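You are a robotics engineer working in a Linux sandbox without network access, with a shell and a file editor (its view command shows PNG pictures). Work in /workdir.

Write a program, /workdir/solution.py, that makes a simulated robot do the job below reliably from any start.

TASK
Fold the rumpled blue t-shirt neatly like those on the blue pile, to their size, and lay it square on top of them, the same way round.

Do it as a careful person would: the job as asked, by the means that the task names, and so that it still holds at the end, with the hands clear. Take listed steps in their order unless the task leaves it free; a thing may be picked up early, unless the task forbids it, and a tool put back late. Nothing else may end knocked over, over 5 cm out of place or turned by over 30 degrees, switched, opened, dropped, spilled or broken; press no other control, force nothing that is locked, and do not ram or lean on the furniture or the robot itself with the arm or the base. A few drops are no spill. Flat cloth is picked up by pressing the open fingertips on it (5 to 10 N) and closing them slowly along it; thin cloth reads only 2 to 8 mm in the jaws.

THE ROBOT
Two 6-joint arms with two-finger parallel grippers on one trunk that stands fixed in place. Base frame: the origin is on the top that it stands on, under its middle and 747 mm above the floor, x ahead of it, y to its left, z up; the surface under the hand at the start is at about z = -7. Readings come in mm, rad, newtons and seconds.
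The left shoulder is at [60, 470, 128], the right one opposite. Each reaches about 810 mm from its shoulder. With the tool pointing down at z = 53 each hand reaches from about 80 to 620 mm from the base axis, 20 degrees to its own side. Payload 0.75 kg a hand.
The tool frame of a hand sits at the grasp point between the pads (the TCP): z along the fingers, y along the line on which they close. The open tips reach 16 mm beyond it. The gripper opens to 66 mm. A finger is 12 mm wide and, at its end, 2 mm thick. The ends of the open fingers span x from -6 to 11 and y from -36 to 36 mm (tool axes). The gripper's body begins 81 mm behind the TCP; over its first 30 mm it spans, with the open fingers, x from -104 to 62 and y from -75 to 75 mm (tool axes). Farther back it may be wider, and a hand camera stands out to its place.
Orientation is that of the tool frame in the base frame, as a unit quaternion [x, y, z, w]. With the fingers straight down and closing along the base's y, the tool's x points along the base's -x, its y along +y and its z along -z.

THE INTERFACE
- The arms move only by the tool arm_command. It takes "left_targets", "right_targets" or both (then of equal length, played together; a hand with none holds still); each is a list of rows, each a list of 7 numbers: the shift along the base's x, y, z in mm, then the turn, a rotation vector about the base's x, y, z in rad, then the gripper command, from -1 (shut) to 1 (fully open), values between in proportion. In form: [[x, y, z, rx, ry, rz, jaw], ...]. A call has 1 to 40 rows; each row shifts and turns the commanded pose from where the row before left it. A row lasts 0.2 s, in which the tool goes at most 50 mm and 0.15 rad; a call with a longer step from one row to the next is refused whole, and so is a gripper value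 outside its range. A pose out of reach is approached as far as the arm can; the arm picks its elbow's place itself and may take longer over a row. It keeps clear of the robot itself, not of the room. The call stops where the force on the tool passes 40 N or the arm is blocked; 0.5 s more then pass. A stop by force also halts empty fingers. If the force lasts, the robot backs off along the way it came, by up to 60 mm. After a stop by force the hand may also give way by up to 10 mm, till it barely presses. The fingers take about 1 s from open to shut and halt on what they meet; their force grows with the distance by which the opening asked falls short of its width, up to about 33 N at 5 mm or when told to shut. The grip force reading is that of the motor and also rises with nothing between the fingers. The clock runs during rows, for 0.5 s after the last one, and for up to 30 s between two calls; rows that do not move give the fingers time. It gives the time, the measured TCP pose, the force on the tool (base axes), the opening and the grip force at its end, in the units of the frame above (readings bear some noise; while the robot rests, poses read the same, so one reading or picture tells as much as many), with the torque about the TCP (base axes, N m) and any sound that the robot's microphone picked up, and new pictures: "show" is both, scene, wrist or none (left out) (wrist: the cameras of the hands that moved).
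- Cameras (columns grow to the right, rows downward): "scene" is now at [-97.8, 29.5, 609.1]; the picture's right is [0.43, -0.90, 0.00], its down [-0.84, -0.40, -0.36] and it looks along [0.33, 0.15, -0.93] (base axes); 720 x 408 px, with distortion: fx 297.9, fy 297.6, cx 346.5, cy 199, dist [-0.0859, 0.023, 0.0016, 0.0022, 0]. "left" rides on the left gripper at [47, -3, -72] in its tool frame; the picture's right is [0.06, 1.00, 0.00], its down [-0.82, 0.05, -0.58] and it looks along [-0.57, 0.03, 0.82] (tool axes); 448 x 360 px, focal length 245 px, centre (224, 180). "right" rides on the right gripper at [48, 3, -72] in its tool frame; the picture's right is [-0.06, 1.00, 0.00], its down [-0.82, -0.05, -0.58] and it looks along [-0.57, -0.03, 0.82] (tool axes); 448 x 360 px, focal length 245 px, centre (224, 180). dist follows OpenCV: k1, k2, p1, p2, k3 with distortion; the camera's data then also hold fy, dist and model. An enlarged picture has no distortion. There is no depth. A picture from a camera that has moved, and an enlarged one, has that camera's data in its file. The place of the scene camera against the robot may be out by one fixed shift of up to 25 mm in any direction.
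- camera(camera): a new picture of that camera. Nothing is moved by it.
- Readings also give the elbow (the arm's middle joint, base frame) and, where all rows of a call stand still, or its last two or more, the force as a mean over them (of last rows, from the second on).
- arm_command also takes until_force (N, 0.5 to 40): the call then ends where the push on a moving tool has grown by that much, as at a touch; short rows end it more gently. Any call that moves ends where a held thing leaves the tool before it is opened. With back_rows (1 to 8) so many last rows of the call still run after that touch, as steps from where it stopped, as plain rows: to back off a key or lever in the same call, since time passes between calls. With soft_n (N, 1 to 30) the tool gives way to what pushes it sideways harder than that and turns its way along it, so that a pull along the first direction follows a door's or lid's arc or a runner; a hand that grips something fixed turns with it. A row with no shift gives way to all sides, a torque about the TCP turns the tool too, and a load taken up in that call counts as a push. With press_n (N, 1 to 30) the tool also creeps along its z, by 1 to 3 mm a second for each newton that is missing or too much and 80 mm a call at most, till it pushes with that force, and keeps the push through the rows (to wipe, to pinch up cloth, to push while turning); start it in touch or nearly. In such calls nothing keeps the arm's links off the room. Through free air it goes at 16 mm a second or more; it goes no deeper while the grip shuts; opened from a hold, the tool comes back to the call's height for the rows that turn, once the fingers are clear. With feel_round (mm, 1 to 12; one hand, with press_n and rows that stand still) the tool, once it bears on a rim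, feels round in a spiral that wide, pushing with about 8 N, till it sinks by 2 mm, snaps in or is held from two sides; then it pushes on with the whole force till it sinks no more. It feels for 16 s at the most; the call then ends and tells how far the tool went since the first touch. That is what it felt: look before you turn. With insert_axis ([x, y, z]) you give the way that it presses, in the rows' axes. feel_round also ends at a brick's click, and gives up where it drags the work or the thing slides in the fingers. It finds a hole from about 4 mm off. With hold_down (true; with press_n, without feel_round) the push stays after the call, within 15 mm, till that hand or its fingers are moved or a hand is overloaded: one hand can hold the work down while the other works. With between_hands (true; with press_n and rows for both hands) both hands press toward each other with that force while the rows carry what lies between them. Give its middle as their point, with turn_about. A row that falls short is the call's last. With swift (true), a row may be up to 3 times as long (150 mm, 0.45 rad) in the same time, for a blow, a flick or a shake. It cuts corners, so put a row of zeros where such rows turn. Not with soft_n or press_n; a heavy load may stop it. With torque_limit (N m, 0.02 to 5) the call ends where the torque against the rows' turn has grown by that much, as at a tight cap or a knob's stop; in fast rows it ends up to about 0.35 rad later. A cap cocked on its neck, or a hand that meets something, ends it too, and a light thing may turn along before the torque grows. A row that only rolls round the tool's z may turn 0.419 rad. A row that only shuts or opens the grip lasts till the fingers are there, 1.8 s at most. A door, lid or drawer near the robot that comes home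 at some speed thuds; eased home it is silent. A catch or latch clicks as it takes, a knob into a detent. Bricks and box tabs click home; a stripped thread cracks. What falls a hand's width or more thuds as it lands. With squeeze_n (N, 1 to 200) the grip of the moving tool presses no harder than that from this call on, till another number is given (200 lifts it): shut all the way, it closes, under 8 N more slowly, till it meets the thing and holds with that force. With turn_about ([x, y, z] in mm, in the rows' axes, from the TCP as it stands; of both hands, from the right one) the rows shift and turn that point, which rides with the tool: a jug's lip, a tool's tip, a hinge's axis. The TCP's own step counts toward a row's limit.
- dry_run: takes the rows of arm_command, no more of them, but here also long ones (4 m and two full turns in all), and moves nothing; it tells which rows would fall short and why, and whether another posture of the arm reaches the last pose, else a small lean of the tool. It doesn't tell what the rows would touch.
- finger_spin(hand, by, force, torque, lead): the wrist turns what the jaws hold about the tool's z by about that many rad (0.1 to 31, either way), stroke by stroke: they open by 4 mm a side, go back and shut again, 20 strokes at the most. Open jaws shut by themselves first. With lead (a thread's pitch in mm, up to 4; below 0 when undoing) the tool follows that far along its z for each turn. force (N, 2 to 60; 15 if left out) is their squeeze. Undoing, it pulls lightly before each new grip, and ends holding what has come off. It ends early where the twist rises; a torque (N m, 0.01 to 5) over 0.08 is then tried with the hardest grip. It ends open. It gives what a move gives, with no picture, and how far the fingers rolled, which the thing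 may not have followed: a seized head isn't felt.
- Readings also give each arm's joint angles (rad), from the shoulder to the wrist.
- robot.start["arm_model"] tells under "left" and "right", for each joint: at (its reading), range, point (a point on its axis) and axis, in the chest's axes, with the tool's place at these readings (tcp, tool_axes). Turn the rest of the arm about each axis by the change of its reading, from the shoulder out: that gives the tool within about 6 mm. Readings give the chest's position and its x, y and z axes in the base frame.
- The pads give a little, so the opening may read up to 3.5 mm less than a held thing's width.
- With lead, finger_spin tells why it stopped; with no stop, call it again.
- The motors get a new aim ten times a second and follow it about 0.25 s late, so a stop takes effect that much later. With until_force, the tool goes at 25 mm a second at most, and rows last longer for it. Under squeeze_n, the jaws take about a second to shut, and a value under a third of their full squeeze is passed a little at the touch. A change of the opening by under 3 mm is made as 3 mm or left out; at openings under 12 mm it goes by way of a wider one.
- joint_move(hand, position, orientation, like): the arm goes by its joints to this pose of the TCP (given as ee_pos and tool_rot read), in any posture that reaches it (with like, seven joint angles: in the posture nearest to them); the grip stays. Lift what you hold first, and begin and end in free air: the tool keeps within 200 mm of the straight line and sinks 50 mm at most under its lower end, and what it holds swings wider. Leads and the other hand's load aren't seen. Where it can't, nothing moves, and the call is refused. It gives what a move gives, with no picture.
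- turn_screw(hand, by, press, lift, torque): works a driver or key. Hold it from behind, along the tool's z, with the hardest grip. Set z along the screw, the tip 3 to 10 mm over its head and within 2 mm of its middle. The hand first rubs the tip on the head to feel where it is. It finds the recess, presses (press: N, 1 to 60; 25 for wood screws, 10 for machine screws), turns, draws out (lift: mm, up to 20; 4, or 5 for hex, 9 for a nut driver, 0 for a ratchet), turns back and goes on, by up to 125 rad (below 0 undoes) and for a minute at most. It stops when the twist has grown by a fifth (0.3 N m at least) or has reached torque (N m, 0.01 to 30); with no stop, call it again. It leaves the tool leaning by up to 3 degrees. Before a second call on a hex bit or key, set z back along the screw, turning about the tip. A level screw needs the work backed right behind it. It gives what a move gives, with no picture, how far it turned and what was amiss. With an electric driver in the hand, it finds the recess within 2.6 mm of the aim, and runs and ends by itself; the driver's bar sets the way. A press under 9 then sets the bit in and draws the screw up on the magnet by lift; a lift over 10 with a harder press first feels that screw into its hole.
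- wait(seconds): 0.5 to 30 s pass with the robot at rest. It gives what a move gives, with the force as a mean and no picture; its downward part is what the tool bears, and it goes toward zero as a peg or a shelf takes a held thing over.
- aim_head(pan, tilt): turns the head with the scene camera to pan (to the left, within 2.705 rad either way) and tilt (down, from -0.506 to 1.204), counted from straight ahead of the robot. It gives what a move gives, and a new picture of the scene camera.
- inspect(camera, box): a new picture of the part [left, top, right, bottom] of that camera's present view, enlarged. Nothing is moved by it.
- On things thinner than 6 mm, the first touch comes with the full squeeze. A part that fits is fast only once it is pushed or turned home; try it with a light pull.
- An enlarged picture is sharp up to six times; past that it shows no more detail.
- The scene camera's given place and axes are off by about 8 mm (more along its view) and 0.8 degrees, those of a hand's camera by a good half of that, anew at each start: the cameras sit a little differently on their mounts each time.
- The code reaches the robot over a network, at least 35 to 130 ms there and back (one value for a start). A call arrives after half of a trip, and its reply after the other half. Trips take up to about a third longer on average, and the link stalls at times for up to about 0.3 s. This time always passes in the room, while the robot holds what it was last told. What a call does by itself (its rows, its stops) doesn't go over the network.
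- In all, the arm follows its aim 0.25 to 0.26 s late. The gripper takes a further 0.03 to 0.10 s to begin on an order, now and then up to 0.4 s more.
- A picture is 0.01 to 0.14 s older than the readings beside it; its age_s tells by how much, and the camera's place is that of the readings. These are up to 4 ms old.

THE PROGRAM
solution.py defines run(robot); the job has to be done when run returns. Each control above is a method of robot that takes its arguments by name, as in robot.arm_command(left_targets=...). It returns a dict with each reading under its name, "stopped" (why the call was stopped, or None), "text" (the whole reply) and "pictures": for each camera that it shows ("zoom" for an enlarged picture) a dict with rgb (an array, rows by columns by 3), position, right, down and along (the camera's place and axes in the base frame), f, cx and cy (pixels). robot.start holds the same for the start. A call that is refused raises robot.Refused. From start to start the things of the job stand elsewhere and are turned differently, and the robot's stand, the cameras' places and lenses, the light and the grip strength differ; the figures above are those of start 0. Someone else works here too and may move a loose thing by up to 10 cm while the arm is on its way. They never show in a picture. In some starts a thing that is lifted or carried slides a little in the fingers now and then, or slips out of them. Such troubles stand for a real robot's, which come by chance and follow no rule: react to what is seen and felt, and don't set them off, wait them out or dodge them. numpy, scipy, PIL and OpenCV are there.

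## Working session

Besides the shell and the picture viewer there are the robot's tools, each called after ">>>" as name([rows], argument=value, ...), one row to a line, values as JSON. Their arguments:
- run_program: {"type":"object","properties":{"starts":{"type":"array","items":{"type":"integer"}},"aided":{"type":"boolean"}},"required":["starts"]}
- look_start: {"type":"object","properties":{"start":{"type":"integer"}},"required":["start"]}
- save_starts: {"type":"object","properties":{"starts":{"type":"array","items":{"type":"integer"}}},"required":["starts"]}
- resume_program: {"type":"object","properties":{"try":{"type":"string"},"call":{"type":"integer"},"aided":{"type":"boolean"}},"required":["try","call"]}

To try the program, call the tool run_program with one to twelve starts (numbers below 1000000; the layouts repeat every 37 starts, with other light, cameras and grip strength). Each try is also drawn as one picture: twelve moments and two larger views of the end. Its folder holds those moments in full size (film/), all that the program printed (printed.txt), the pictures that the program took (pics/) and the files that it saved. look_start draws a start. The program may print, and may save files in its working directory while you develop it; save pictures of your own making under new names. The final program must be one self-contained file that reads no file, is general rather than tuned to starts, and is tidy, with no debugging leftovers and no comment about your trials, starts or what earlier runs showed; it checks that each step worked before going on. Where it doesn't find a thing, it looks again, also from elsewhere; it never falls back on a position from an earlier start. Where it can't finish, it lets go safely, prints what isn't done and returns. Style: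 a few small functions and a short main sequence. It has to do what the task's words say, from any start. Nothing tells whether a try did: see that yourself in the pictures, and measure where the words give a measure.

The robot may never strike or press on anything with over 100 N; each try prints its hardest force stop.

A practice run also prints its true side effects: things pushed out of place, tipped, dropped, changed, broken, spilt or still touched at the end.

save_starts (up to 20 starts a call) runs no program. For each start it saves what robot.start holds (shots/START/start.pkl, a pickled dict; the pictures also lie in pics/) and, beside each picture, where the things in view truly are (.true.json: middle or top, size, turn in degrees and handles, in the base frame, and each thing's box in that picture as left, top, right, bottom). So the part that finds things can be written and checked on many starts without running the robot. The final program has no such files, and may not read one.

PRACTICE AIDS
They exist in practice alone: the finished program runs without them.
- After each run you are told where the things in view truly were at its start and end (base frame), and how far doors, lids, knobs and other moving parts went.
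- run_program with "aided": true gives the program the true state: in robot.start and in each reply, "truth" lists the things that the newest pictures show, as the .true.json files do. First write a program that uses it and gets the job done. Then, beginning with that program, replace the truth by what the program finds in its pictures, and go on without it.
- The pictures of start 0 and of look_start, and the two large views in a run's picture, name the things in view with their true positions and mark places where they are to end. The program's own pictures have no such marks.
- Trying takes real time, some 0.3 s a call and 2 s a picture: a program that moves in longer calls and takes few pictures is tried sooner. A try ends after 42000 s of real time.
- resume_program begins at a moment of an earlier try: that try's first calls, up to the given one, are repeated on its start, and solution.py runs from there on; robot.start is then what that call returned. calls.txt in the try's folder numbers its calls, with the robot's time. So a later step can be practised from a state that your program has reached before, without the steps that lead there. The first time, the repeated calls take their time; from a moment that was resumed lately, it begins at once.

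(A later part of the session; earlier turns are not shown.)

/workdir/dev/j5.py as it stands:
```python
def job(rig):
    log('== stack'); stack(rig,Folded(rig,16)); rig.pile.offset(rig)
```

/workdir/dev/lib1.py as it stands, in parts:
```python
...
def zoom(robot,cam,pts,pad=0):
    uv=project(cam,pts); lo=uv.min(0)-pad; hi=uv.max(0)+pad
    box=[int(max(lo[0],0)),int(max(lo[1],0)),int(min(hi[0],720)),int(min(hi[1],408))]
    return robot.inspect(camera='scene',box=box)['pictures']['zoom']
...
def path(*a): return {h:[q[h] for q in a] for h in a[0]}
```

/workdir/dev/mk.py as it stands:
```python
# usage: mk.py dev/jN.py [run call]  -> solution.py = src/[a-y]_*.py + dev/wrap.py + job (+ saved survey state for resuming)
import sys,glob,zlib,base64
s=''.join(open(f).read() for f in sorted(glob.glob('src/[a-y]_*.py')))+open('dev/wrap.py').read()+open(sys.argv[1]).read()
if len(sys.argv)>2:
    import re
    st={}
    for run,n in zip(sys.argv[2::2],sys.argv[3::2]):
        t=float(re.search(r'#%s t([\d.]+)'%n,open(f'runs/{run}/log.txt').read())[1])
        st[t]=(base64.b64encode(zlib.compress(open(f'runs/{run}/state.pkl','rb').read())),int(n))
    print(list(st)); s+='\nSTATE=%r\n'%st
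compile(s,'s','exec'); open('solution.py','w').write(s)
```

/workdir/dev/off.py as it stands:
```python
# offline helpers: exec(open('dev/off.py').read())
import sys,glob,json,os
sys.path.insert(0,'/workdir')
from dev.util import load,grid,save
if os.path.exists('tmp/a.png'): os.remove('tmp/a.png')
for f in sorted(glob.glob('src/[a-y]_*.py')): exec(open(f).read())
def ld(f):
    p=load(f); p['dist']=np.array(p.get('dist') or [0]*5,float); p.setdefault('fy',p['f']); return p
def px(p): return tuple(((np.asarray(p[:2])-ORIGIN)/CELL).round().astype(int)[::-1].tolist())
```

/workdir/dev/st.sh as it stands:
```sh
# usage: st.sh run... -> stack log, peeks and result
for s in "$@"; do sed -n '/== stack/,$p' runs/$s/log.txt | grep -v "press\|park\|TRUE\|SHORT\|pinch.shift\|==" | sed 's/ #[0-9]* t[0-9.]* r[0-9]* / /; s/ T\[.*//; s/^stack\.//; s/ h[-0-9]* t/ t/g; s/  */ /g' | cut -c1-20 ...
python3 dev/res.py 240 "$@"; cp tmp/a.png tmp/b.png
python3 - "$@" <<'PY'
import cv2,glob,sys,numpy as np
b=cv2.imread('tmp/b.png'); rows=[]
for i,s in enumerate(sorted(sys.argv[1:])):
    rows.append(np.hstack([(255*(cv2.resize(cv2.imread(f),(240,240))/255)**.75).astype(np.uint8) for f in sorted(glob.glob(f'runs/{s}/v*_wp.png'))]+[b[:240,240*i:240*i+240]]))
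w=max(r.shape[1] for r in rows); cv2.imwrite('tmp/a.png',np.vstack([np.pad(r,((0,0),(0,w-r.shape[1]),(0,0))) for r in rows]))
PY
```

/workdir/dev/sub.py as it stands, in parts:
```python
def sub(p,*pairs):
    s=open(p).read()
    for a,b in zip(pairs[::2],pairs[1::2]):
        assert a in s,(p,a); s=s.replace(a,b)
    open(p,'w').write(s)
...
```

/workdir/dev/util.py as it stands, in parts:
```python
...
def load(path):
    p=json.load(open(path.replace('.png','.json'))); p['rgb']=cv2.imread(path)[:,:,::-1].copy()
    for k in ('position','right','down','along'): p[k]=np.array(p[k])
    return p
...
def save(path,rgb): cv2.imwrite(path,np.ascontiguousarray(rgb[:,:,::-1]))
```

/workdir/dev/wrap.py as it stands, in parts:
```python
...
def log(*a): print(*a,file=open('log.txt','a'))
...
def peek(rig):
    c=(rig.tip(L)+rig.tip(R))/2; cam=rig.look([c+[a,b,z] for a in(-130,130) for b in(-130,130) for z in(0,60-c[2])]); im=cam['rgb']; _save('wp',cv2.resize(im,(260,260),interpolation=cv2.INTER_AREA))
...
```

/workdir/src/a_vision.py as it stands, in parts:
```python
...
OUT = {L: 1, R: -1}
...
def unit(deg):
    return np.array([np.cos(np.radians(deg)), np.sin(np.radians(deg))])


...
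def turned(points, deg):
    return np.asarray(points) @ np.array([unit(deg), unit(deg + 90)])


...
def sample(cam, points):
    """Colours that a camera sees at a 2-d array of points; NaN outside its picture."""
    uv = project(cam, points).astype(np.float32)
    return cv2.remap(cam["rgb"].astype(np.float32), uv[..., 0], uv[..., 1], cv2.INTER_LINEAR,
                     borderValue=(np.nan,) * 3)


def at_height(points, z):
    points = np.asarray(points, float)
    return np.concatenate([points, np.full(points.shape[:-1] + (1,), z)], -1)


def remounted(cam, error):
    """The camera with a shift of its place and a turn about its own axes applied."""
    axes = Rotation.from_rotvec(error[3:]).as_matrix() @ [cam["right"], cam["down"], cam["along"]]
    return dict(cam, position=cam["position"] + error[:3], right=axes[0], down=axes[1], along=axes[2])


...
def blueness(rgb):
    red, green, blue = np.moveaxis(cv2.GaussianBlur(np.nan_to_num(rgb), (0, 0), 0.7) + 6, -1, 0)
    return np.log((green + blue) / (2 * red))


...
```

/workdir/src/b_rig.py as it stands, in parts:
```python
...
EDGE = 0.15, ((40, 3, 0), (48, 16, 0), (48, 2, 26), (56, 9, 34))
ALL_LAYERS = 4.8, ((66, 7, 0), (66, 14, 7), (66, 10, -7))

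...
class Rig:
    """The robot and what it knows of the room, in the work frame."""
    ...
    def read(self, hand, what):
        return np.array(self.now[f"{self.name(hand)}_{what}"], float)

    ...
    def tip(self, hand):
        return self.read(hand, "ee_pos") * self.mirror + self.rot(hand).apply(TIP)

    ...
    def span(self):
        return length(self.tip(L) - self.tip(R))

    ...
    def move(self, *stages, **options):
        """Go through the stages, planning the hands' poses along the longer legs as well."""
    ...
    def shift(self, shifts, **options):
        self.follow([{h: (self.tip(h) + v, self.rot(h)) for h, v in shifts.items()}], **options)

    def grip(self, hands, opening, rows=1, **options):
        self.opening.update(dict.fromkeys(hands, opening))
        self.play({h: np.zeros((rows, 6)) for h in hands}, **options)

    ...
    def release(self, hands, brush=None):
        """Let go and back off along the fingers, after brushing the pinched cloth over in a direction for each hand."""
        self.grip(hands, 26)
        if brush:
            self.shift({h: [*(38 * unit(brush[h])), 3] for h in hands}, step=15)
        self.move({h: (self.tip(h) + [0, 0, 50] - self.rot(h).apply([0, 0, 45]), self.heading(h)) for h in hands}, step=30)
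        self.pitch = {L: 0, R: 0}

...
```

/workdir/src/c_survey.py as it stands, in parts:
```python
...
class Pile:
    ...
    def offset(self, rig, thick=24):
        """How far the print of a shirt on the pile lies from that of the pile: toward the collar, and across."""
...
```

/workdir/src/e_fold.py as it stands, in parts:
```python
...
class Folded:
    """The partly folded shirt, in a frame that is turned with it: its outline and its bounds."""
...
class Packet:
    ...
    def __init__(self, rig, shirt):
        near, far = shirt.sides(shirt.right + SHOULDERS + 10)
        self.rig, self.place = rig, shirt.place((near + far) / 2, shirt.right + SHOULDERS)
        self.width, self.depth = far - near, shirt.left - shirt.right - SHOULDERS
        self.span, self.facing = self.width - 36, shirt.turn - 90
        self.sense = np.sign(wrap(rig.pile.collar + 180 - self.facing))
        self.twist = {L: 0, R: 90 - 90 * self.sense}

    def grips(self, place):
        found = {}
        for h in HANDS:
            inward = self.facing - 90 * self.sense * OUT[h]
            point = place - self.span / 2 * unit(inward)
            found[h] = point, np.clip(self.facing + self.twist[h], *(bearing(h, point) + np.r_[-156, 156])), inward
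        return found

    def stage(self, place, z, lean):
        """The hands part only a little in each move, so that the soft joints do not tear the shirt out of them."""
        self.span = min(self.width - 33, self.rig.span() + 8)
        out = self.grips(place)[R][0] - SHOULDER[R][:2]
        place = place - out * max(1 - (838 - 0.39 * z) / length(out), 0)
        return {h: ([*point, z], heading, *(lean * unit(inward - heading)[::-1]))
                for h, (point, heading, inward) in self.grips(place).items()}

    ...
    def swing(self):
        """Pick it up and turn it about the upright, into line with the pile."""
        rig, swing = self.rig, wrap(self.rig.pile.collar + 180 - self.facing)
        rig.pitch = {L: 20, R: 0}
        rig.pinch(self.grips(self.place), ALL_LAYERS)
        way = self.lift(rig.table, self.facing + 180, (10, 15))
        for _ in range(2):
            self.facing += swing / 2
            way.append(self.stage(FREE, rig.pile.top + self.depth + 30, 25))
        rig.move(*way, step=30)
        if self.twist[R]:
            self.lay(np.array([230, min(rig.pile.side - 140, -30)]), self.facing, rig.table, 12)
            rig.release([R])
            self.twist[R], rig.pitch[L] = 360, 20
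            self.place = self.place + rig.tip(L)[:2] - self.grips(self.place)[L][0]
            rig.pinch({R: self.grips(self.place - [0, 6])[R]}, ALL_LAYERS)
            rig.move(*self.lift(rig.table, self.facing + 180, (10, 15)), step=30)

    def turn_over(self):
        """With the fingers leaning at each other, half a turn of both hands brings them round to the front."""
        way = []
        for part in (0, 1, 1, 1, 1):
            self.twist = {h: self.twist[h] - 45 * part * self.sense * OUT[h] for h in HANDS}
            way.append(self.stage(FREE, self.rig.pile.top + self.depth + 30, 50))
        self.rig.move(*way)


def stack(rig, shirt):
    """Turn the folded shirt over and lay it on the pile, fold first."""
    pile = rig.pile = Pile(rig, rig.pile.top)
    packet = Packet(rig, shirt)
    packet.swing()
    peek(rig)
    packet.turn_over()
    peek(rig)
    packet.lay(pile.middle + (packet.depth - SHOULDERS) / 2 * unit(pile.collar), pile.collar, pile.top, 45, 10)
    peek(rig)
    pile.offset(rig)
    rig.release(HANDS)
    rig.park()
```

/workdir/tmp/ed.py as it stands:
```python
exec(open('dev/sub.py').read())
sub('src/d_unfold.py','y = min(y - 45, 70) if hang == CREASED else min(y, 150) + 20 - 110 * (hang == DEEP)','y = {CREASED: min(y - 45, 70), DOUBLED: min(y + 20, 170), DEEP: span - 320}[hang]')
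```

```bash
cd /workdir && cat dev/sub.py && mkdir -p dev/v11 && cp src/*.py dev/v11/ && python3 - <<'E'
exec(open('dev/sub.py').read())
f='src/e_fold.py'
s=open(f).read()
i=s.index("        if self.twist[R]:\n"); j=s.index("    def turn_over")
s=s[:i]+"\n"+s[j:]
s=s.replace("""        self.rig.move(*way)


def stack""","""        self.rig.move(*way)

    def let_go(self):
        \"\"\"Part the hands with a light grip, in which the layers slide till the chest is flat, and open them.\"\"\"
        rig = self.rig
        rig.grip(HANDS, 0, 3, squeeze_n=5)
        pull = (self.width - 10 - rig.span()) / 2 * unit(self.facing + 90 * self.sense)
        rig.shift({h: [*(pull * OUT[h]), rig.pile.top + 30 - rig.tip(h)[2]] for h in HANDS}, step=4)
        peek(rig)
        rig.grip(HANDS, 26, squeeze_n=200)
        rig.release(HANDS)


def stack""")
s=s.replace("""    pile.offset(rig)
    rig.release(HANDS)
""","""    pile.offset(rig)
    packet.let_go()
""")
s=s.replace("np.r_[-156, 156]","np.r_[-162, 162]")
open(f,'w').write(s)
E
python3 dev/fake.py 160 220 0 600 | tail -22; python3 dev/mk.py dev/j5.py 048_start62 103 048_start46 113
```

```text
def sub(p,*pairs):
    s=open(p).read()
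    for a,b in zip(pairs[::2],pairs[1::2]):
        assert a in s,(p,a); s=s.replace(a,b)
    open(p,'w').write(s)
def func(p,name,new):
    """replace a top-level def/class or a method"""
    import re
    s=open(p).read(); m=re.search(r'^( *)(def|class) '+name+r'\b',s,re.M); ind=len(m.group(1))
    e=re.search(r'\n\n+(?= {0,%d}\S)'%ind,s[m.end():]); end=m.end()+e.start() if e else len(s.rstrip('\n'))
    open(p,'w').write(s[:m.start()]+new.strip('\n')+s[end:])
   l [40, 50, 292] h25 r0 p-3 c0 | r [35, -320, 292] h90 r0 p-0 c0
   l [126, 50, 252] h25 r0 p-0 c0 | r [86, -320, 252] h90 r5 p-0 c0
   l [171, 50, 211] h25 r0 p-0 c0 | r [137, -320, 211] h90 r10 p-0 c0
   l [215, 50, 171] h25 r0 p-0 c0 | r [188, -320, 171] h90 r10 p-0 c0
   l [260, 50, 131] h25 r0 p-0 c0 | r [240, -320, 131] h90 r15 p-0 c0
   l [304, 50, 91] h25 r0 p-0 c0 | r [291, -320, 91] h90 r20 p-0 c0
   l [349, 50, 50] h25 r0 p-0 c0 | r [342, -320, 50] h90 r25 p-0 c0
   l [393, 50, 10] h25 r0 p-0 c0 | r [393, -320, 10] h90 r30 p-0 c0
trail
   r [416, -319, 99] h90 r0 p-0 c0
   r [416, -319, 150] h90 r0 p-0 c0
   r [358, -400, 195] h68 r0 p-0 c0
   r [300, -480, 240] h45 r0 p-0 c0
   l [350, 35, 130] h25 r0 p-0 c0
   l [307, 20, 250] h25 r-15 p0 c17
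   l [272, -14, 350] h-24 r-10 p42 c52
   l [238, -47, 450] h-72 r0 p63 c99
   l [170, -90, 520] h-72 r0 p84 c176
   l [170, -90, 470] h-72 r0 p72 c130
   l [229, -53, 410] h-72 r0 p54 c73
   l [289, -16, 350] h-72 r0 p39 c38
   l [331, 11, 300] h-72 r0 p30 c22
[214.9, 223.8]
```

```bash
cd /workdir && python3 dev/fake.py 160 220 0 600 | sed -n '/^stack/,/^[a-z]/p' | head -40; grep -c let_go solution.py; tail -3 solution.py | cut -c1-100
```

```text
stack
   l [278, 338, 208] h-56 r5 p21 c0 | r [312, -382, 208] h56 r5 p-0 c0
   l [256, 196, 175] h-68 r5 p21 c0 | r [324, -284, 175] h68 r5 p-0 c0
   l [234, 54, 142] h-79 r5 p21 c0 | r [336, -186, 142] h79 r5 p-0 c0
   l [212, -88, 110] h-90 r7 p21 c0 | r [348, -88, 110] h90 r7 p-0 c0
   l [212, -88, 45] h-90 r7 p21 c0 | r [348, -88, 45] h90 r7 p-0 c0
   l [212, -88, 10] h-90 r7 p21 c0 | r [348, -88, 10] h90 r7 p-0 c0
   l [210, -58, 82] h-90 r10 p21 c0 | r [350, -58, 82] h90 r10 p-0 c0
   l [210, -18, 192] h-90 r15 p21 c0 | r [350, -18, 192] h90 r10 p18 c10
   l [191, 69, 246] h-135 r25 p21 c0 | r [289, -29, 246] h45 r25 p3 c0
   l [240, 90, 246] h-180 r25 p21 c0 | r [240, -50, 246] h-0 r25 p-0 c0
   l [240, 90, 246] h-180 r50 p21 c0 | r [240, -50, 246] h-0 r50 p-0 c0
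   l [240, 90, 246] h-135 r35 p54 c0 | r [240, -50, 246] h-45 r35 p-36 c0
   l [240, 90, 246] h-90 r0 p69 c0 | r [240, -50, 246] h-90 r0 p-51 c0
   l [240, 90, 246] h-45 r-35 p51 c0 | r [240, -50, 246] h-95 r-5 p-51 c0
   l [240, 90, 246] h-0 r-50 p21 c0 | r [240, -50, 246] h-95 r-5 p-51 c0
   l [139, 184, 248] h0 r-45 p21 c0 | r [139, 45, 248] h-83 r15 p-42 c0
   l [39, 279, 251] h-0 r-40 p39 c11 | r [39, 140, 251] h-70 r15 p-42 c0
   l [39, 279, 205] h-0 r-40 p39 c11 | r [39, 140, 205] h-70 r15 p-42 c0
   l [94, 282, 188] h-0 r-25 p-0 c40 | r [94, 143, 188] h-75 r10 p-45 c0
   l [137, 285, 158] h-0 r-30 p-0 c27 | r [137, 146, 158] h-79 r10 p-45 c0
   l [173, 287, 118] h-0 r-35 p3 c15 | r [173, 148, 118] h-82 r5 p-45 c0
   l [208, 290, 80] h0 r-40 p9 c5 | r [208, 150, 80] h-85 r5 p-45 c0
   l [201, 330, 172] h-0 r0 p21 c0 | r [208, 107, 170] h-85 r5 p-21 c13
   l [201, 330, 172] h-0 r0 p-0 c0 | r [208, 107, 170] h-85 r5 p-21 c13
   l [226, 367, 189] h-11 r0 p-0 c0 | r [231, -40, 187] h-53 r0 p-0 c0
   l [250, 405, 206] h-23 r0 p-0 c0 | r [254, -186, 205] h-20 r0 p-0 c0
   l [275, 442, 223] h-34 r0 p-0 c0 | r [277, -333, 222] h12 r0 p-0 c0
   l [300, 480, 240] h-45 r0 p-0 c0 | r [300, -480, 240] h45 r0 p-0 c0
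lay
2
    log('== stack'); stack(rig,Folded(rig,16)); rig.pile.offset(rig)

STATE={214.9: (b'eJzt2j9oE1EAx/FLc5e0UlrjUBzUCMXSqSg4OJRe6FlqPY1QJ0UoSe6Sd3r5w/VCKVWSqmkNPBzsc3JVKIi
```

```bash
cd /workdir && python3 - <<'E'
exec(open('dev/sub.py').read())
sub('src/e_fold.py',"""        return {h: ([*point, z], heading, *(lean * unit(inward - heading)[::-1]))
""","""        return {h: ([*point, z], heading, *(lean * unit(inward - heading)[::-1] + [0.4 * (self.facing + self.twist[h] - heading), 0]))
""")
E
python3 dev/fake.py 160 220 0 600 | sed -n '/^stack/,/^[a-z]/p' | sed -n 12,24p; python3 dev/mk.py dev/j5.py 048_start62 103 048_start46 113
```

```text
   l [240, 90, 246] h-180 r50 p21 c0 | r [240, -50, 246] h-0 r50 p-0 c0
   l [240, 90, 246] h-135 r35 p54 c0 | r [240, -50, 246] h-45 r35 p-36 c0
   l [240, 90, 246] h-90 r0 p69 c0 | r [240, -50, 246] h-90 r0 p-51 c0
   l [240, 90, 246] h-45 r-35 p51 c0 | r [240, -50, 246] h-95 r-20 p-51 c0
   l [240, 90, 246] h-0 r-50 p21 c0 | r [240, -50, 246] h-95 r-40 p-51 c0
   l [139, 184, 248] h0 r-45 p21 c0 | r [139, 45, 248] h-83 r-30 p-42 c0
   l [39, 279, 251] h-0 r-40 p39 c11 | r [39, 140, 251] h-70 r-30 p-45 c0
   l [39, 279, 205] h-0 r-40 p39 c11 | r [39, 140, 205] h-70 r-30 p-42 c0
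   l [94, 282, 188] h-0 r-25 p-0 c40 | r [94, 143, 188] h-75 r-30 p-45 c0
   l [137, 285, 158] h-0 r-30 p-0 c27 | r [137, 146, 158] h-79 r-30 p-45 c0
   l [173, 287, 118] h-0 r-35 p3 c15 | r [173, 148, 118] h-82 r-35 p-45 c0
   l [208, 290, 80] h0 r-40 p9 c5 | r [208, 150, 80] h-85 r-35 p-45 c0
   l [201, 330, 172] h-0 r0 p21 c0 | r [229, 109, 164] h-85 r0 p-24 c14
[214.9, 223.8]
```

>>> resume_program(try="048_start46", call=113, aided=true)

```text
start 46: the program ran to its end; ended at 270 s after 28 calls; force stops 0; side effects: none; picture: runs/053_start46/film.png
truly, at the start (base frame, mm): rumpled blue t-shirt middle [225.0, 192.0, 26.0], its own corners (two of the hem, then the upper outer ends) [[241.0, 181.0, 1.0], [223.0, 245.0, 1.0], [210.0, 286.0, 5.0], [271.0, 104.0, 1.0]], the middle of its top edge [254.0, 303.0, 1.0], 23% lying open; folded blue t-shirt middle [160.0, -225.0, 52.0], turned -94.0 degrees; folded blue t-shirt middle [173.0, -226.0, 31.0], turned -92.0 degrees; folded blue t-shirt middle [165.0, -223.0, 10.0], turned -95.0 degrees
truly, at the end (base frame, mm): rumpled blue t-shirt middle [172.0, -191.0, 74.0], its own corners (two of the hem, then the upper outer ends) [[261.0, -182.0, 69.0], [223.0, -243.0, 77.0], [181.0, -188.0, 67.0], [162.0, -220.0, 78.0]], the middle of its top edge [248.0, -229.0, 64.0], 25% lying open; folded blue t-shirt middle [160.0, -225.0, 52.0], turned -94.0 degrees; folded blue t-shirt middle [173.0, -227.0, 31.0], turned -92.0 degrees; folded blue t-shirt middle [165.0, -223.0, 10.0], turned -95.0 degrees
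```

```bash
cd /workdir; bash dev/st.sh 053_start46 | cut -c1-170
```

```text
FOLDED turn 0.0 near,far,right,left [ 194. 384. -146. 78.] size 190 224 0.91
swing.pinch.grip |l [225,-84,12] t24 F[5,4,10] g8.3 |r [350,-79,4] t8 F[-7,-1,13] g7.7 
swing.move |l [226,78,274] t33 F[-6,6,-6] g7.7 |r [258,-41,261] t20 F[7,13,6] g7.0 
turn_over.move |l [231,83,260] t53 F[-1,-4,-2] g7.9 |r [236,-49,266] t56 F[-8,7,-6] g6.7 
lay.move |l [35,270,262] t48 F[5,-11,-6] g7.7 |r [51,130,259] t52 F[-4,-3,-7] g6.7 
lay.move |l [29,272,218] t49 F[-1,-15,5] g7.9 |r [40,127,218] t51 F[1,14,2] g6.7 
lay.move |l [167,288,130] t36 F[-1,-24,6] g8.3 |r [160,143,125] t55 F[-2,19,-1] g6.7 
lay.settle |l [204,296,85] t40 F[1,-25,9] g8.3 |r [200,146,84] t55 F[-8,15,-1] g6.7 
lay.settle |l [204,297,84] t40 F[5,-26,7] g8.3 |r [207,148,85] t54 F[-11,12,-2] g6.7 
OFFSET [ 10. -27.]
let_go.grip stopped in row 2 (right hand): the held thing left the tool; the commanded pose |l [203,306,74] t38 F[-2,3,-1] g0.0 |r [230,139,81] t53 F[0,-2,1] g6.7 
let_go.shift |l [201,309,87] t38 F[1,-3,-7] g0.0 |r [229,137,80] t53 F[-3,-3,-4] g6.7 
let_go.grip |l [202,309,89] t38 F[-4,-2,-7] g25.9 |r [229,137,81] t53 F[-4,-4,-4] g25.7 
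let_go.release.grip |l [202,309,89] t38 F[-2,-2,-5] g25.9 |r [229,137,81] t53 F[-3,-5,-3] g25.7 
let_go.release.move |l [198,337,177] t21 F[-2,5,-5] g25.9 |r [252,109,150] t23 F[0,0,-5] g25.7 
OFFSET [ 28. -54.]
```

View /workdir/tmp/a.png

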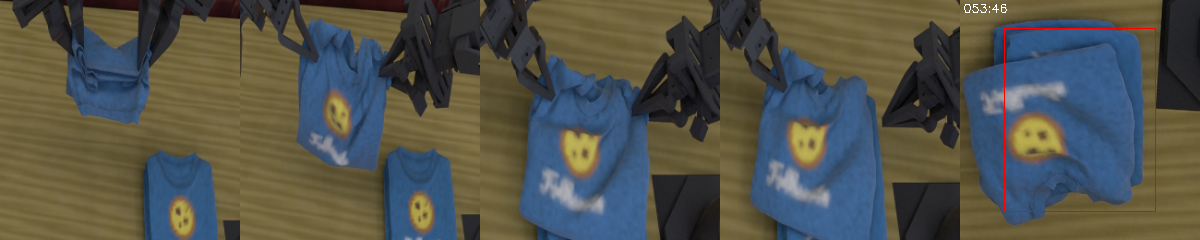

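```bash
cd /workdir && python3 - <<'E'
exec(open('dev/sub.py').read())
sub('src/e_fold.py',"""*(lean * unit(inward - heading)[::-1] + [0.4 * (self.facing + self.twist[h] - heading), 0]))""","""*(lean * unit(inward - heading)[::-1]))""",
"R: 90 - 90 * self.sense}","R: 180 - 180 * self.sense}",
"np.r_[-162, 162]","np.r_[-158, 166]",
"self.width - 36, shirt.turn - 90","self.width - 22, shirt.turn - 90",
"self.span = min(self.width - 33, self.rig.span() + 8)","self.span = min(self.width - 33, self.rig.span() + 4)")
sub('src/b_rig.py',"((66, 7, 0), (66, 14, 7), (66, 10, -7))","((48, 9, 0), (66, 7, 7), (66, 14, 14), (66, 10, 0))")
E
cat > dev/j5.py <<'E'
def job(rig):
    log('== stack'); stack(rig,Folded(rig,16)); rig.pile.offset(rig)
_pl=Rig.play
def _pp(s,rows,**o):
    if s.mirror[1]<0 and s.opening[R]==48: s.opening[R]=66
    return _pl(s,rows,**o)
Rig.play=_pp
E
python3 dev/fake.py 160 220 0 600 | sed -n '/^stack/,/^[a-z]/p' | sed -n 4,25p; python3 dev/mk.py dev/j5.py 048_start62 103 048_start46 113
```

```text
   l [229, 54, 142] h-79 r10 p21 c0 | r [341, -186, 142] h175 r-5 p-0 c0
   l [205, -88, 110] h-90 r9 p21 c0 | r [355, -88, 110] h-142 r-6 p-0 c0
   l [205, -88, 45] h-90 r9 p21 c0 | r [355, -88, 45] h-142 r-6 p-6 c1
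   l [205, -88, 10] h-90 r9 p21 c0 | r [355, -88, 10] h-142 r-6 p-9 c2
   l [210, -58, 82] h-90 r10 p21 c0 | r [350, -58, 82] h-139 r-5 p9 c0
   l [210, -18, 192] h-90 r15 p21 c0 | r [350, -18, 192] h-137 r-10 p-9 c10
   l [191, 69, 246] h-135 r25 p21 c0 | r [289, -29, 246] h-135 r-25 p-3 c0
   l [240, 90, 246] h-180 r25 p21 c0 | r [240, -50, 246] h180 r-25 p-0 c0
   l [240, 90, 246] h-180 r50 p21 c0 | r [240, -50, 246] h180 r-50 p-0 c0
   l [240, 90, 246] h-135 r35 p54 c0 | r [240, -50, 246] h135 r-35 p36 c0
   l [240, 90, 246] h-90 r0 p69 c0 | r [240, -50, 246] h90 r0 p51 c0
   l [240, 90, 246] h-45 r-35 p51 c0 | r [240, -50, 246] h45 r35 p36 c0
   l [240, 90, 246] h-0 r-50 p21 c0 | r [240, -50, 246] h-0 r50 p-0 c0
   l [139, 184, 248] h0 r-45 p21 c0 | r [139, 45, 248] h-0 r45 p-0 c0
   l [39, 279, 251] h-0 r-40 p39 c11 | r [39, 140, 251] h-0 r45 p-0 c0
   l [39, 279, 205] h-0 r-40 p39 c11 | r [39, 140, 205] h-0 r45 p-0 c0
   l [94, 282, 188] h-0 r-25 p-0 c40 | r [94, 143, 188] h-0 r45 p-0 c0
   l [137, 285, 158] h-0 r-30 p-0 c27 | r [137, 146, 158] h-0 r45 p-0 c0
   l [173, 287, 118] h-0 r-35 p3 c15 | r [173, 148, 118] h-0 r45 p-0 c0
   l [208, 290, 80] h0 r-40 p9 c5 | r [208, 150, 80] h-0 r45 p-0 c0
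   l [201, 330, 172] h-0 r0 p21 c0 | r [208, 107, 170] h-0 r20 p9 c32
   l [201, 330, 172] h-0 r0 p-0 c0 | r [208, 107, 170] h-0 r20 p9 c32
[214.9, 223.8]
```

>>> resume_program(try="048_start46", call=113, aided=true)

```text
start 46: the program ran to its end; ended at 271 s after 28 calls; force stops 0; side effects: none; picture: runs/054_start46/film.png
truly, at the start (base frame, mm): rumpled blue t-shirt middle [225.0, 192.0, 26.0], its own corners (two of the hem, then the upper outer ends) [[241.0, 181.0, 1.0], [223.0, 245.0, 1.0], [210.0, 286.0, 5.0], [271.0, 104.0, 1.0]], the middle of its top edge [254.0, 303.0, 1.0], 23% lying open; folded blue t-shirt middle [160.0, -225.0, 52.0], turned -94.0 degrees; folded blue t-shirt middle [173.0, -226.0, 31.0], turned -92.0 degrees; folded blue t-shirt middle [165.0, -223.0, 10.0], turned -95.0 degrees
truly, at the end (base frame, mm): rumpled blue t-shirt middle [154.0, -223.0, 77.0], its own corners (two of the hem, then the upper outer ends) [[263.0, -206.0, 64.0], [210.0, -305.0, 71.0], [170.0, -211.0, 67.0], [175.0, -267.0, 81.0]], the middle of its top edge [253.0, -247.0, 69.0], 27% lying open; folded blue t-shirt middle [160.0, -225.0, 52.0], turned -94.0 degrees; folded blue t-shirt middle [173.0, -227.0, 31.0], turned -92.0 degrees; folded blue t-shirt middle [165.0, -223.0, 10.0], turned -95.0 degrees
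```

>>> resume_program(try="048_start62", call=103, aided=true)

```text
start 62: the program ran to its end; ended at 252 s after 21 calls; force stops 0; side effects: shop shirt is still touched; picture: runs/055_start62/film.png
truly, at the start (base frame, mm): rumpled blue t-shirt middle [173.0, -183.0, 22.0], its own corners (two of the hem, then the upper outer ends) [[156.0, -173.0, -3.0], [181.0, -235.0, -2.0], [198.0, -274.0, 2.0], [118.0, -100.0, -3.0]], the middle of its top edge [157.0, -297.0, -2.0], 24% lying open; folded blue t-shirt middle [216.0, 209.0, 48.0], turned 89.0 degrees; folded blue t-shirt middle [203.0, 210.0, 27.0], turned 91.0 degrees; folded blue t-shirt middle [212.0, 207.0, 6.0], turned 88.0 degrees
truly, at the end (base frame, mm): rumpled blue t-shirt middle [216.0, 193.0, 73.0], its own corners (two of the hem, then the upper outer ends) [[128.0, 166.0, 71.0], [132.0, 210.0, 67.0], [207.0, 147.0, 74.0], [190.0, 223.0, 64.0]], the middle of its top edge [118.0, 202.0, 84.0], 25% lying open; folded blue t-shirt middle [215.0, 206.0, 48.0], turned 88.0 degrees; folded blue t-shirt middle [205.0, 208.0, 27.0], turned 89.0 degrees; folded blue t-shirt middle [212.0, 207.0, 6.0], turned 88.0 degrees
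```

```bash
cd /workdir; bash dev/st.sh 054_start46 055_start62 | cut -c1-170
```

```text
FOLDED turn 0.0 near,far,right,left [ 194. 384. -146. 78.] size 190 224 0.91
swing.pinch.grip |l [213,-84,12] t24 F[3,-1,12] g8.3 |r [362,-77,4] t9 F[-3,2,10] g6.7 
swing.move |l [230,89,274] t34 F[-7,7,-6] g7.6 |r [257,-48,262] t24 F[7,11,6] g6.1 
turn_over.move |l [234,91,256] t53 F[-1,1,-4] g7.4 |r [236,-56,267] t47 F[-6,0,-4] g5.4 
lay.move |l [34,274,264] t49 F[5,-4,-7] g7.2 |r [45,123,258] t45 F[0,-8,-5] g5.6 
lay.move |l [28,276,217] t48 F[0,-2,5] g7.2 |r [39,126,218] t45 F[0,5,4] g5.4 
lay.move |l [167,290,127] t35 F[0,-9,4] g7.6 |r [167,143,124] t45 F[-1,7,2] g5.4 
lay.settle |l [203,296,84] t40 F[0,-8,6] g7.4 |r [207,144,81] t44 F[-6,-2,0] g5.4 
OFFSET [ 12. -16.]
let_go.grip |l [203,297,83] t40 F[-1,-4,6] g7.2 |r [213,142,79] t44 F[-4,-6,1] g5.6 
let_go.shift |l [199,310,83] t39 F[1,-3,-6] g7.0 |r [218,133,70] t43 F[5,13,-4] g1.6 
let_go.grip |l [200,311,84] t39 F[1,-3,-5] g25.9 |r [219,132,71] t43 F[5,14,-4] g25.7 
let_go.release.grip |l [200,311,84] t39 F[1,-3,-4] g25.9 |r [219,132,71] t43 F[4,14,-3] g25.7 
let_go.release.move |l [196,340,168] t21 F[-1,4,-6] g25.9 |r [223,102,176] t23 F[-2,-17,-5] g25.7 
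OFFSET [ 17. -16.]
FOLDED turn -1.5 near,far,right,left [ 185. 359. -134. 87.] size 174 221 0.91
swing.pinch.grip |l [336,-90,-2] t24 F[4,-10,12] g5.9 |r [199,-78,2] t10 F[5,6,10] g7.8 
swing.move |l [253,84,256] t31 F[4,-12,4] g5.5 |r [234,-43,257] t25 F[-7,-7,-7] g7.2 
turn_over.move |l [236,93,249] t52 F[-9,0,-7] g5.4 |r [243,-41,239] t49 F[6,14,4] g7.4 
lay.move |l [337,261,251] t40 F[-11,-3,-6] g5.5 |r [334,124,247] t50 F[-7,-8,-4] g7.3 
lay.move |l [342,268,198] t32 F[9,-9,3] g5.6 |r [336,128,203] t45 F[-8,-8,-5] g7.3 
lay.move |l [204,280,122] t30 F[8,-13,0] g5.8 |r [210,135,109] t45 F[6,22,2] g7.4 
lay.settle |l [167,280,78] t30 F[7,-10,1] g5.8 |r [171,135,81] t45 F[5,16,1] g7.3 
OFFSET [ -8. -12.]
let_go.grip |l [165,280,77] t31 F[4,-11,0] g6.8 |r [171,135,80] t45 F[3,16,0] g7.3 
let_go.shift stopped in row 4 (left hand): the held thing left the tool; the commanded pose i |l [167,294,79] t30 F[4,-2,2] g0.0 |r [168,125,78] t44 F[-1,-4,1] g7.3 
FAILED the shirt slipped out of the fingers
```

View /workdir/tmp/a.png

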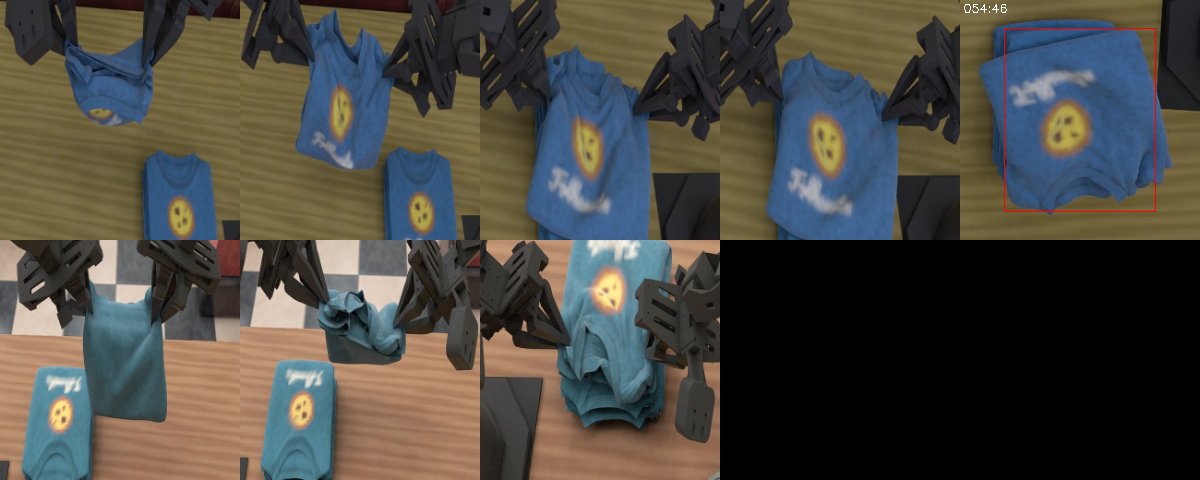

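```bash
cd /workdir; cat dev/off.py dev/res.py; ls runs/054_start46/pics runs/049_start62/pics | head -40
```

```text
# offline helpers: exec(open('dev/off.py').read())
import sys,glob,json,os
sys.path.insert(0,'/workdir')
from dev.util import load,grid,save
if os.path.exists('tmp/a.png'): os.remove('tmp/a.png')
for f in sorted(glob.glob('src/[a-y]_*.py')): exec(open(f).read())
def ld(f):
    p=load(f); p['dist']=np.array(p.get('dist') or [0]*5,float); p.setdefault('fy',p['f']); return p
def px(p): return tuple(((np.asarray(p[:2])-ORIGIN)/CELL).round().astype(int)[::-1].tolist())
# usage: res.py px run... -> packet (top view) and result on the pile
exec(open('dev/off.py').read())
import pickle
a,b=[],[]; n=int(sys.argv[1])
for d in sorted(sum([glob.glob('runs/'+x) for x in sys.argv[2:]],[])):
    s=open(d+'/log.txt').read()
    if 'stack.park' not in s: continue
    st=pickle.load(open(d+'/state.pkl','rb')); P=st['pile']
    cam=remounted(ld(sorted(glob.glob(d+'/pics/*_zoom.png'))[-1]),st['error']); cam.update({k:cam[k]*st['mirror'] for k in("position","right","down","along")})
    h=150; t=np.linspace(-h,h,n); g=P['middle']+turned(np.stack(np.meshgrid(t,t,indexing='ij'),-1),P['collar'])
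    im=np.ascontiguousarray((255*(np.nan_to_num(sample(cam,at_height(g,P['top']+16)))/255)**.8).astype(np.uint8))
    cv2.rectangle(im,*[tuple(int((h+q*v)*n/2/h) for v in(94.5,114.5)) for q in(-1,1)],(255,0,0),1)
    cv2.putText(im,d[5:].replace('_start',':'),(3,12),0,0.4,(255,255,255),1); b.append(im)
    fs=[f for f in sorted(glob.glob(d+'/m*.npz'))]
    if fs:
        z=np.load(fs[-1]); c=np.argwhere(z['mask']).mean(0).astype(int)
        a.append(cv2.resize(z['view'][c[0]-75:c[0]+75,c[1]-75:c[1]+75][::-1,::-1],(n,n),interpolation=cv2.INTER_CUBIC))
k=min(len(b),1500//n)
save('tmp/a.png',grid(b+(a if '-p' in sys.argv else []),k))
runs/049_start62/pics:
132_scene.json
132_scene.png
133_zoom.json
133_zoom.png
134_zoom.json
134_zoom.png
143_zoom.json
143_zoom.png
146_zoom.json
146_zoom.png
151_zoom.json
151_zoom.png
152_zoom.json
152_zoom.png
157_zoom.json
157_zoom.png

runs/054_start46/pics:
142_scene.json
142_scene.png
143_zoom.json
143_zoom.png
144_zoom.json
144_zoom.png
154_zoom.json
154_zoom.png
157_zoom.json
157_zoom.png
162_zoom.json
162_zoom.png
163_zoom.json
163_zoom.png
166_zoom.json
166_zoom.png
172_zoom.json
172_zoom.png
```

```bash
cd /workdir && cat > dev/letter.py <<'E'
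exec(open('dev/off.py').read())
import pickle
def cam_of(st,f):
    cam=remounted(ld(f),st['error']); cam.update({k:cam[k]*st['mirror'] for k in("position","right","down","along")}); return cam
LOCAL=np.stack(np.mgrid[-170:171:2,-170:171:2],-1)
def face(cam,P,z):
    return sample(cam,at_height(P['middle']+turned(LOCAL,P['collar']),z))
def letters(view,blue):
    inside=(np.abs(LOCAL)<[135,100]).all(-1)
    cloth=(blueness(view)>blue)
    v=np.nan_to_num(view); shade=np.median(v[cloth&inside],axis=0)
    white=inside&(v[...,0]>1.5*shade[0])&(v[...,2]>1.15*shade[2])&(v[...,0]<1.35*v[...,2])
    return white,cloth
def match(tpl,white,cloth):
    votes=ndimage.gaussian_filter(np.where(white,1.,-1.*cloth),1)
    pts=LOCAL[tpl]; c=pts.mean(0); found=[]
    for turn in range(-30,31,2):
        k=np.zeros((71,71),np.float32); np.add.at(k,tuple(np.clip(np.round(turned(pts-c,turn)/2).astype(int)+35,0,70).T),1)
        sc=cv2.filter2D(votes.astype(np.float32),-1,k,borderType=cv2.BORDER_CONSTANT)/len(pts)
        i=np.unravel_index(sc.argmax(),sc.shape); found.append((sc.max(),*(LOCAL[i]-c),turn))
    return max(found),pts,c
ims=[]
for d in sorted(sum([glob.glob('runs/'+x) for x in sys.argv[1:]],[])):
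    s=open(d+'/log.txt').read()
    if 'OFFSET' not in s.split('== stack')[-1] or '== stack' not in s: continue
    st=pickle.load(open(d+'/state.pkl','rb')); P=st['pile']; src=glob.glob('runs/04[68]_'+d.split('_')[1])[-1] if int(d[5:8])>48 and not os.path.exists(d+'/pics/002_scene.png') and len(glob.glob(d+'/pics/*zoom.png'))<16 else d
    ref=face(cam_of(st,sorted(glob.glob(src+'/pics/*_zoom.png'))[1]),P,P['top'])
    tpl=letters(ref,st['blue'])[0]
    zs=sorted(glob.glob(d+'/pics/*_zoom.png')); k=-3 if len(glob.glob(d+'/v*_wp.png'))==4 else (-1 if 'stack.park' not in s else -2)
    col=[]
    for v in (ref,face(cam_of(st,zs[k]),P,P['top']+24),face(cam_of(st,zs[-1]),P,P['top']+24)):
        w,c=letters(v,st['blue']); r,pts,cc=match(tpl,w,c); print(d[5:],np.round(r,2),end=' | ')
        im=np.nan_to_num(v).astype(np.uint8); im[w]=255
        q=np.round((turned(pts-cc,r[3])+cc+r[1:3]+170)/2).astype(int).clip(0,170); im[q[:,0],q[:,1],1]=0; col.append(im)
    print(); ims.append(np.vstack(col))
save('tmp/a.png',np.hstack(ims))
E
python3 dev/letter.py '048_*' '049_*' '050_*' '054_*' | sed 's/| 0[0-9]*_start[0-9]*/|/g'
```

```text
048_start39 [ 0.74 -0.77 -0.8   0.  ] | [  0.93  -0.77 -22.8   -2.  ] | [  0.64  13.23 -12.8    6.  ] | 
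048_start41 [0.84 0.7  0.7  0.  ] | [ 4.00e-02  3.87e+01  4.27e+01 -1.80e+01] | [  0.5  56.7  22.7 -24. ] | 
048_start45 [ 0.82  0.16 -0.59  0.  ] | [  0.81 -11.84 -26.59  20.  ] | [  0.67  12.16 -20.59  24.  ] | 
048_start46 [ 0.82 -0.35  0.28  0.  ] | [  0.37  15.65 -15.72  12.  ] | [  0.53  17.65 -17.72  10.  ] | 
048_start48 [ 0.71 -0.32 -0.2   0.  ] | [  0.92  -2.32 -50.2   -8.  ] | [  0.6   21.68 -14.2    8.  ] | 
048_start58 [ 0.6  -0.72 -0.64  0.  ] | [  0.89  -0.72 -30.64   0.  ] | [  0.56  -2.72 -28.64  -4.  ] | 
048_start60 [0.56 0.87 1.85 0.  ] | [  0.78 -29.13   7.85  24.  ] | [  0.52 -21.13  35.85   0.  ] | 
048_start62 [ 0.83 -0.04 -0.61  0.  ] | [  0.95  -4.04 -18.61   2.  ] | [ 0.66 21.96 -6.61  6.  ] | 
049_start62 [ 0.83 -0.04 -0.61  0.  ] | [  0.94  -8.04 -12.61   2.  ] | [  0.76  -0.04 -10.61   2.  ] | 
050_start46 [ 0.82 -0.35  0.28  0.  ] | [  0.54  23.65 -31.72  22.  ] | [  0.56  23.65 -33.72  20.  ] | 
054_start46 [ 0.82 -0.35  0.28  0.  ] | [  0.66  19.65 -33.72  16.  ] | [  0.65  21.65 -33.72  14.  ] | 
```

View /workdir/tmp/a.png

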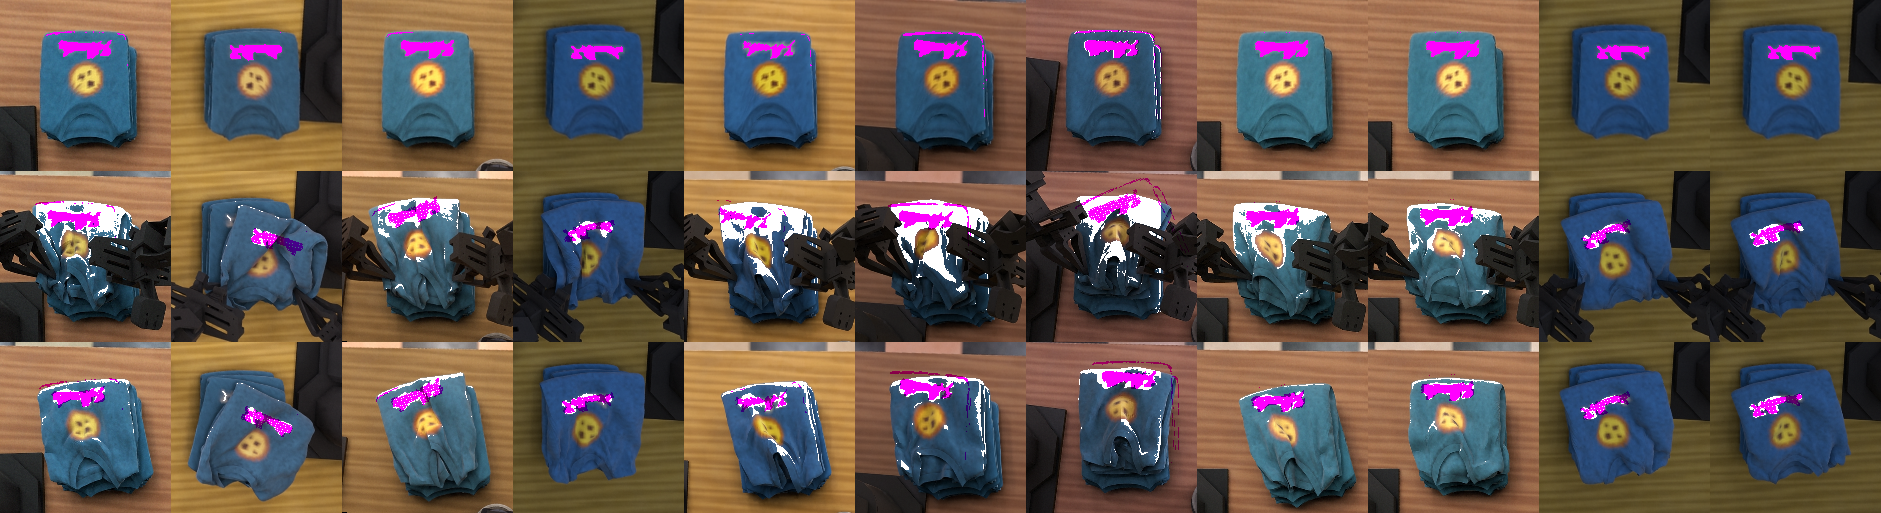

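```bash
cd /workdir && python3 - <<'E'
exec(open('dev/sub.py').read())
s=open('dev/letter.py').read()
i=s.index('def letters'); j=s.index('def match')
s=s[:i]+'''def letters(view,blue):
    b=blueness(view); cloth=b>blue; v=np.nan_to_num(view)
    white=~cloth&(b>-0.2)&(v[...,2]>np.percentile(v[cloth][:,2],70))
    return white,cloth|(b<-0.2)&(v[...,0]>np.percentile(v[cloth][:,2],70))
'''+s[j:]
s=s.replace("tpl=letters(ref,st['blue'])[0]","tpl=letters(ref,st['blue'])[0]&(np.abs(LOCAL+[77,0])<[24,62]).all(-1)")
s=s.replace("for v in (ref,face","for v in (face").replace("im[w]=255","im[w]=(0,255,0)").replace("im[q[:,0],q[:,1],1]=0","im[q[:,0],q[:,1],0]=255").replace("np.hstack(ims))","np.hstack([i[:,25:-25] for i in ims]))")
open('dev/letter.py','w').write(s)
E
python3 dev/letter.py '048_*' '049_*' '050_*' '054_*' | sed 's/| 0[0-9]*_start[0-9]*/|/g'
```

```text
048_start39 [  0.57  -6.15 -27.32   2.  ] | [  0.74  11.85 -13.32   2.  ] | 
048_start41 [  0.06  38.71  41.84 -20.  ] | [  0.57  56.71  23.84 -24.  ] | 
048_start45 [  0.56  -7.94 -34.14  18.  ] | [  0.65  10.06 -22.14  26.  ] | 
048_start46 [  0.32  18.25 -19.99  14.  ] | [  0.64  18.25 -19.99  10.  ] | 
048_start48 [  0.58   3.92 -23.44  -8.  ] | [  0.59  23.92 -15.44   2.  ] | 
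048_start58 [  0.75 -12.41 -32.     4.  ] | [  0.78  -2.41 -30.    -4.  ] | 
048_start60 [  0.66 -23.09  16.21   0.  ] | [  0.77 -19.09  26.21  -2.  ] | 
048_start62 [  0.7   -2.69 -20.53  -8.  ] | [ 0.71 21.31 -6.53  6.  ] | 
049_start62 [  0.78  -6.69 -14.53   0.  ] | [  0.77  -2.69 -10.53   0.  ] | 
050_start46 [  0.54  22.25 -31.99  22.  ] | [  0.65  24.25 -33.99  20.  ] | 
054_start46 [  0.53  18.25 -33.99  16.  ] | [  0.61  20.25 -33.99  14.  ] | 
```

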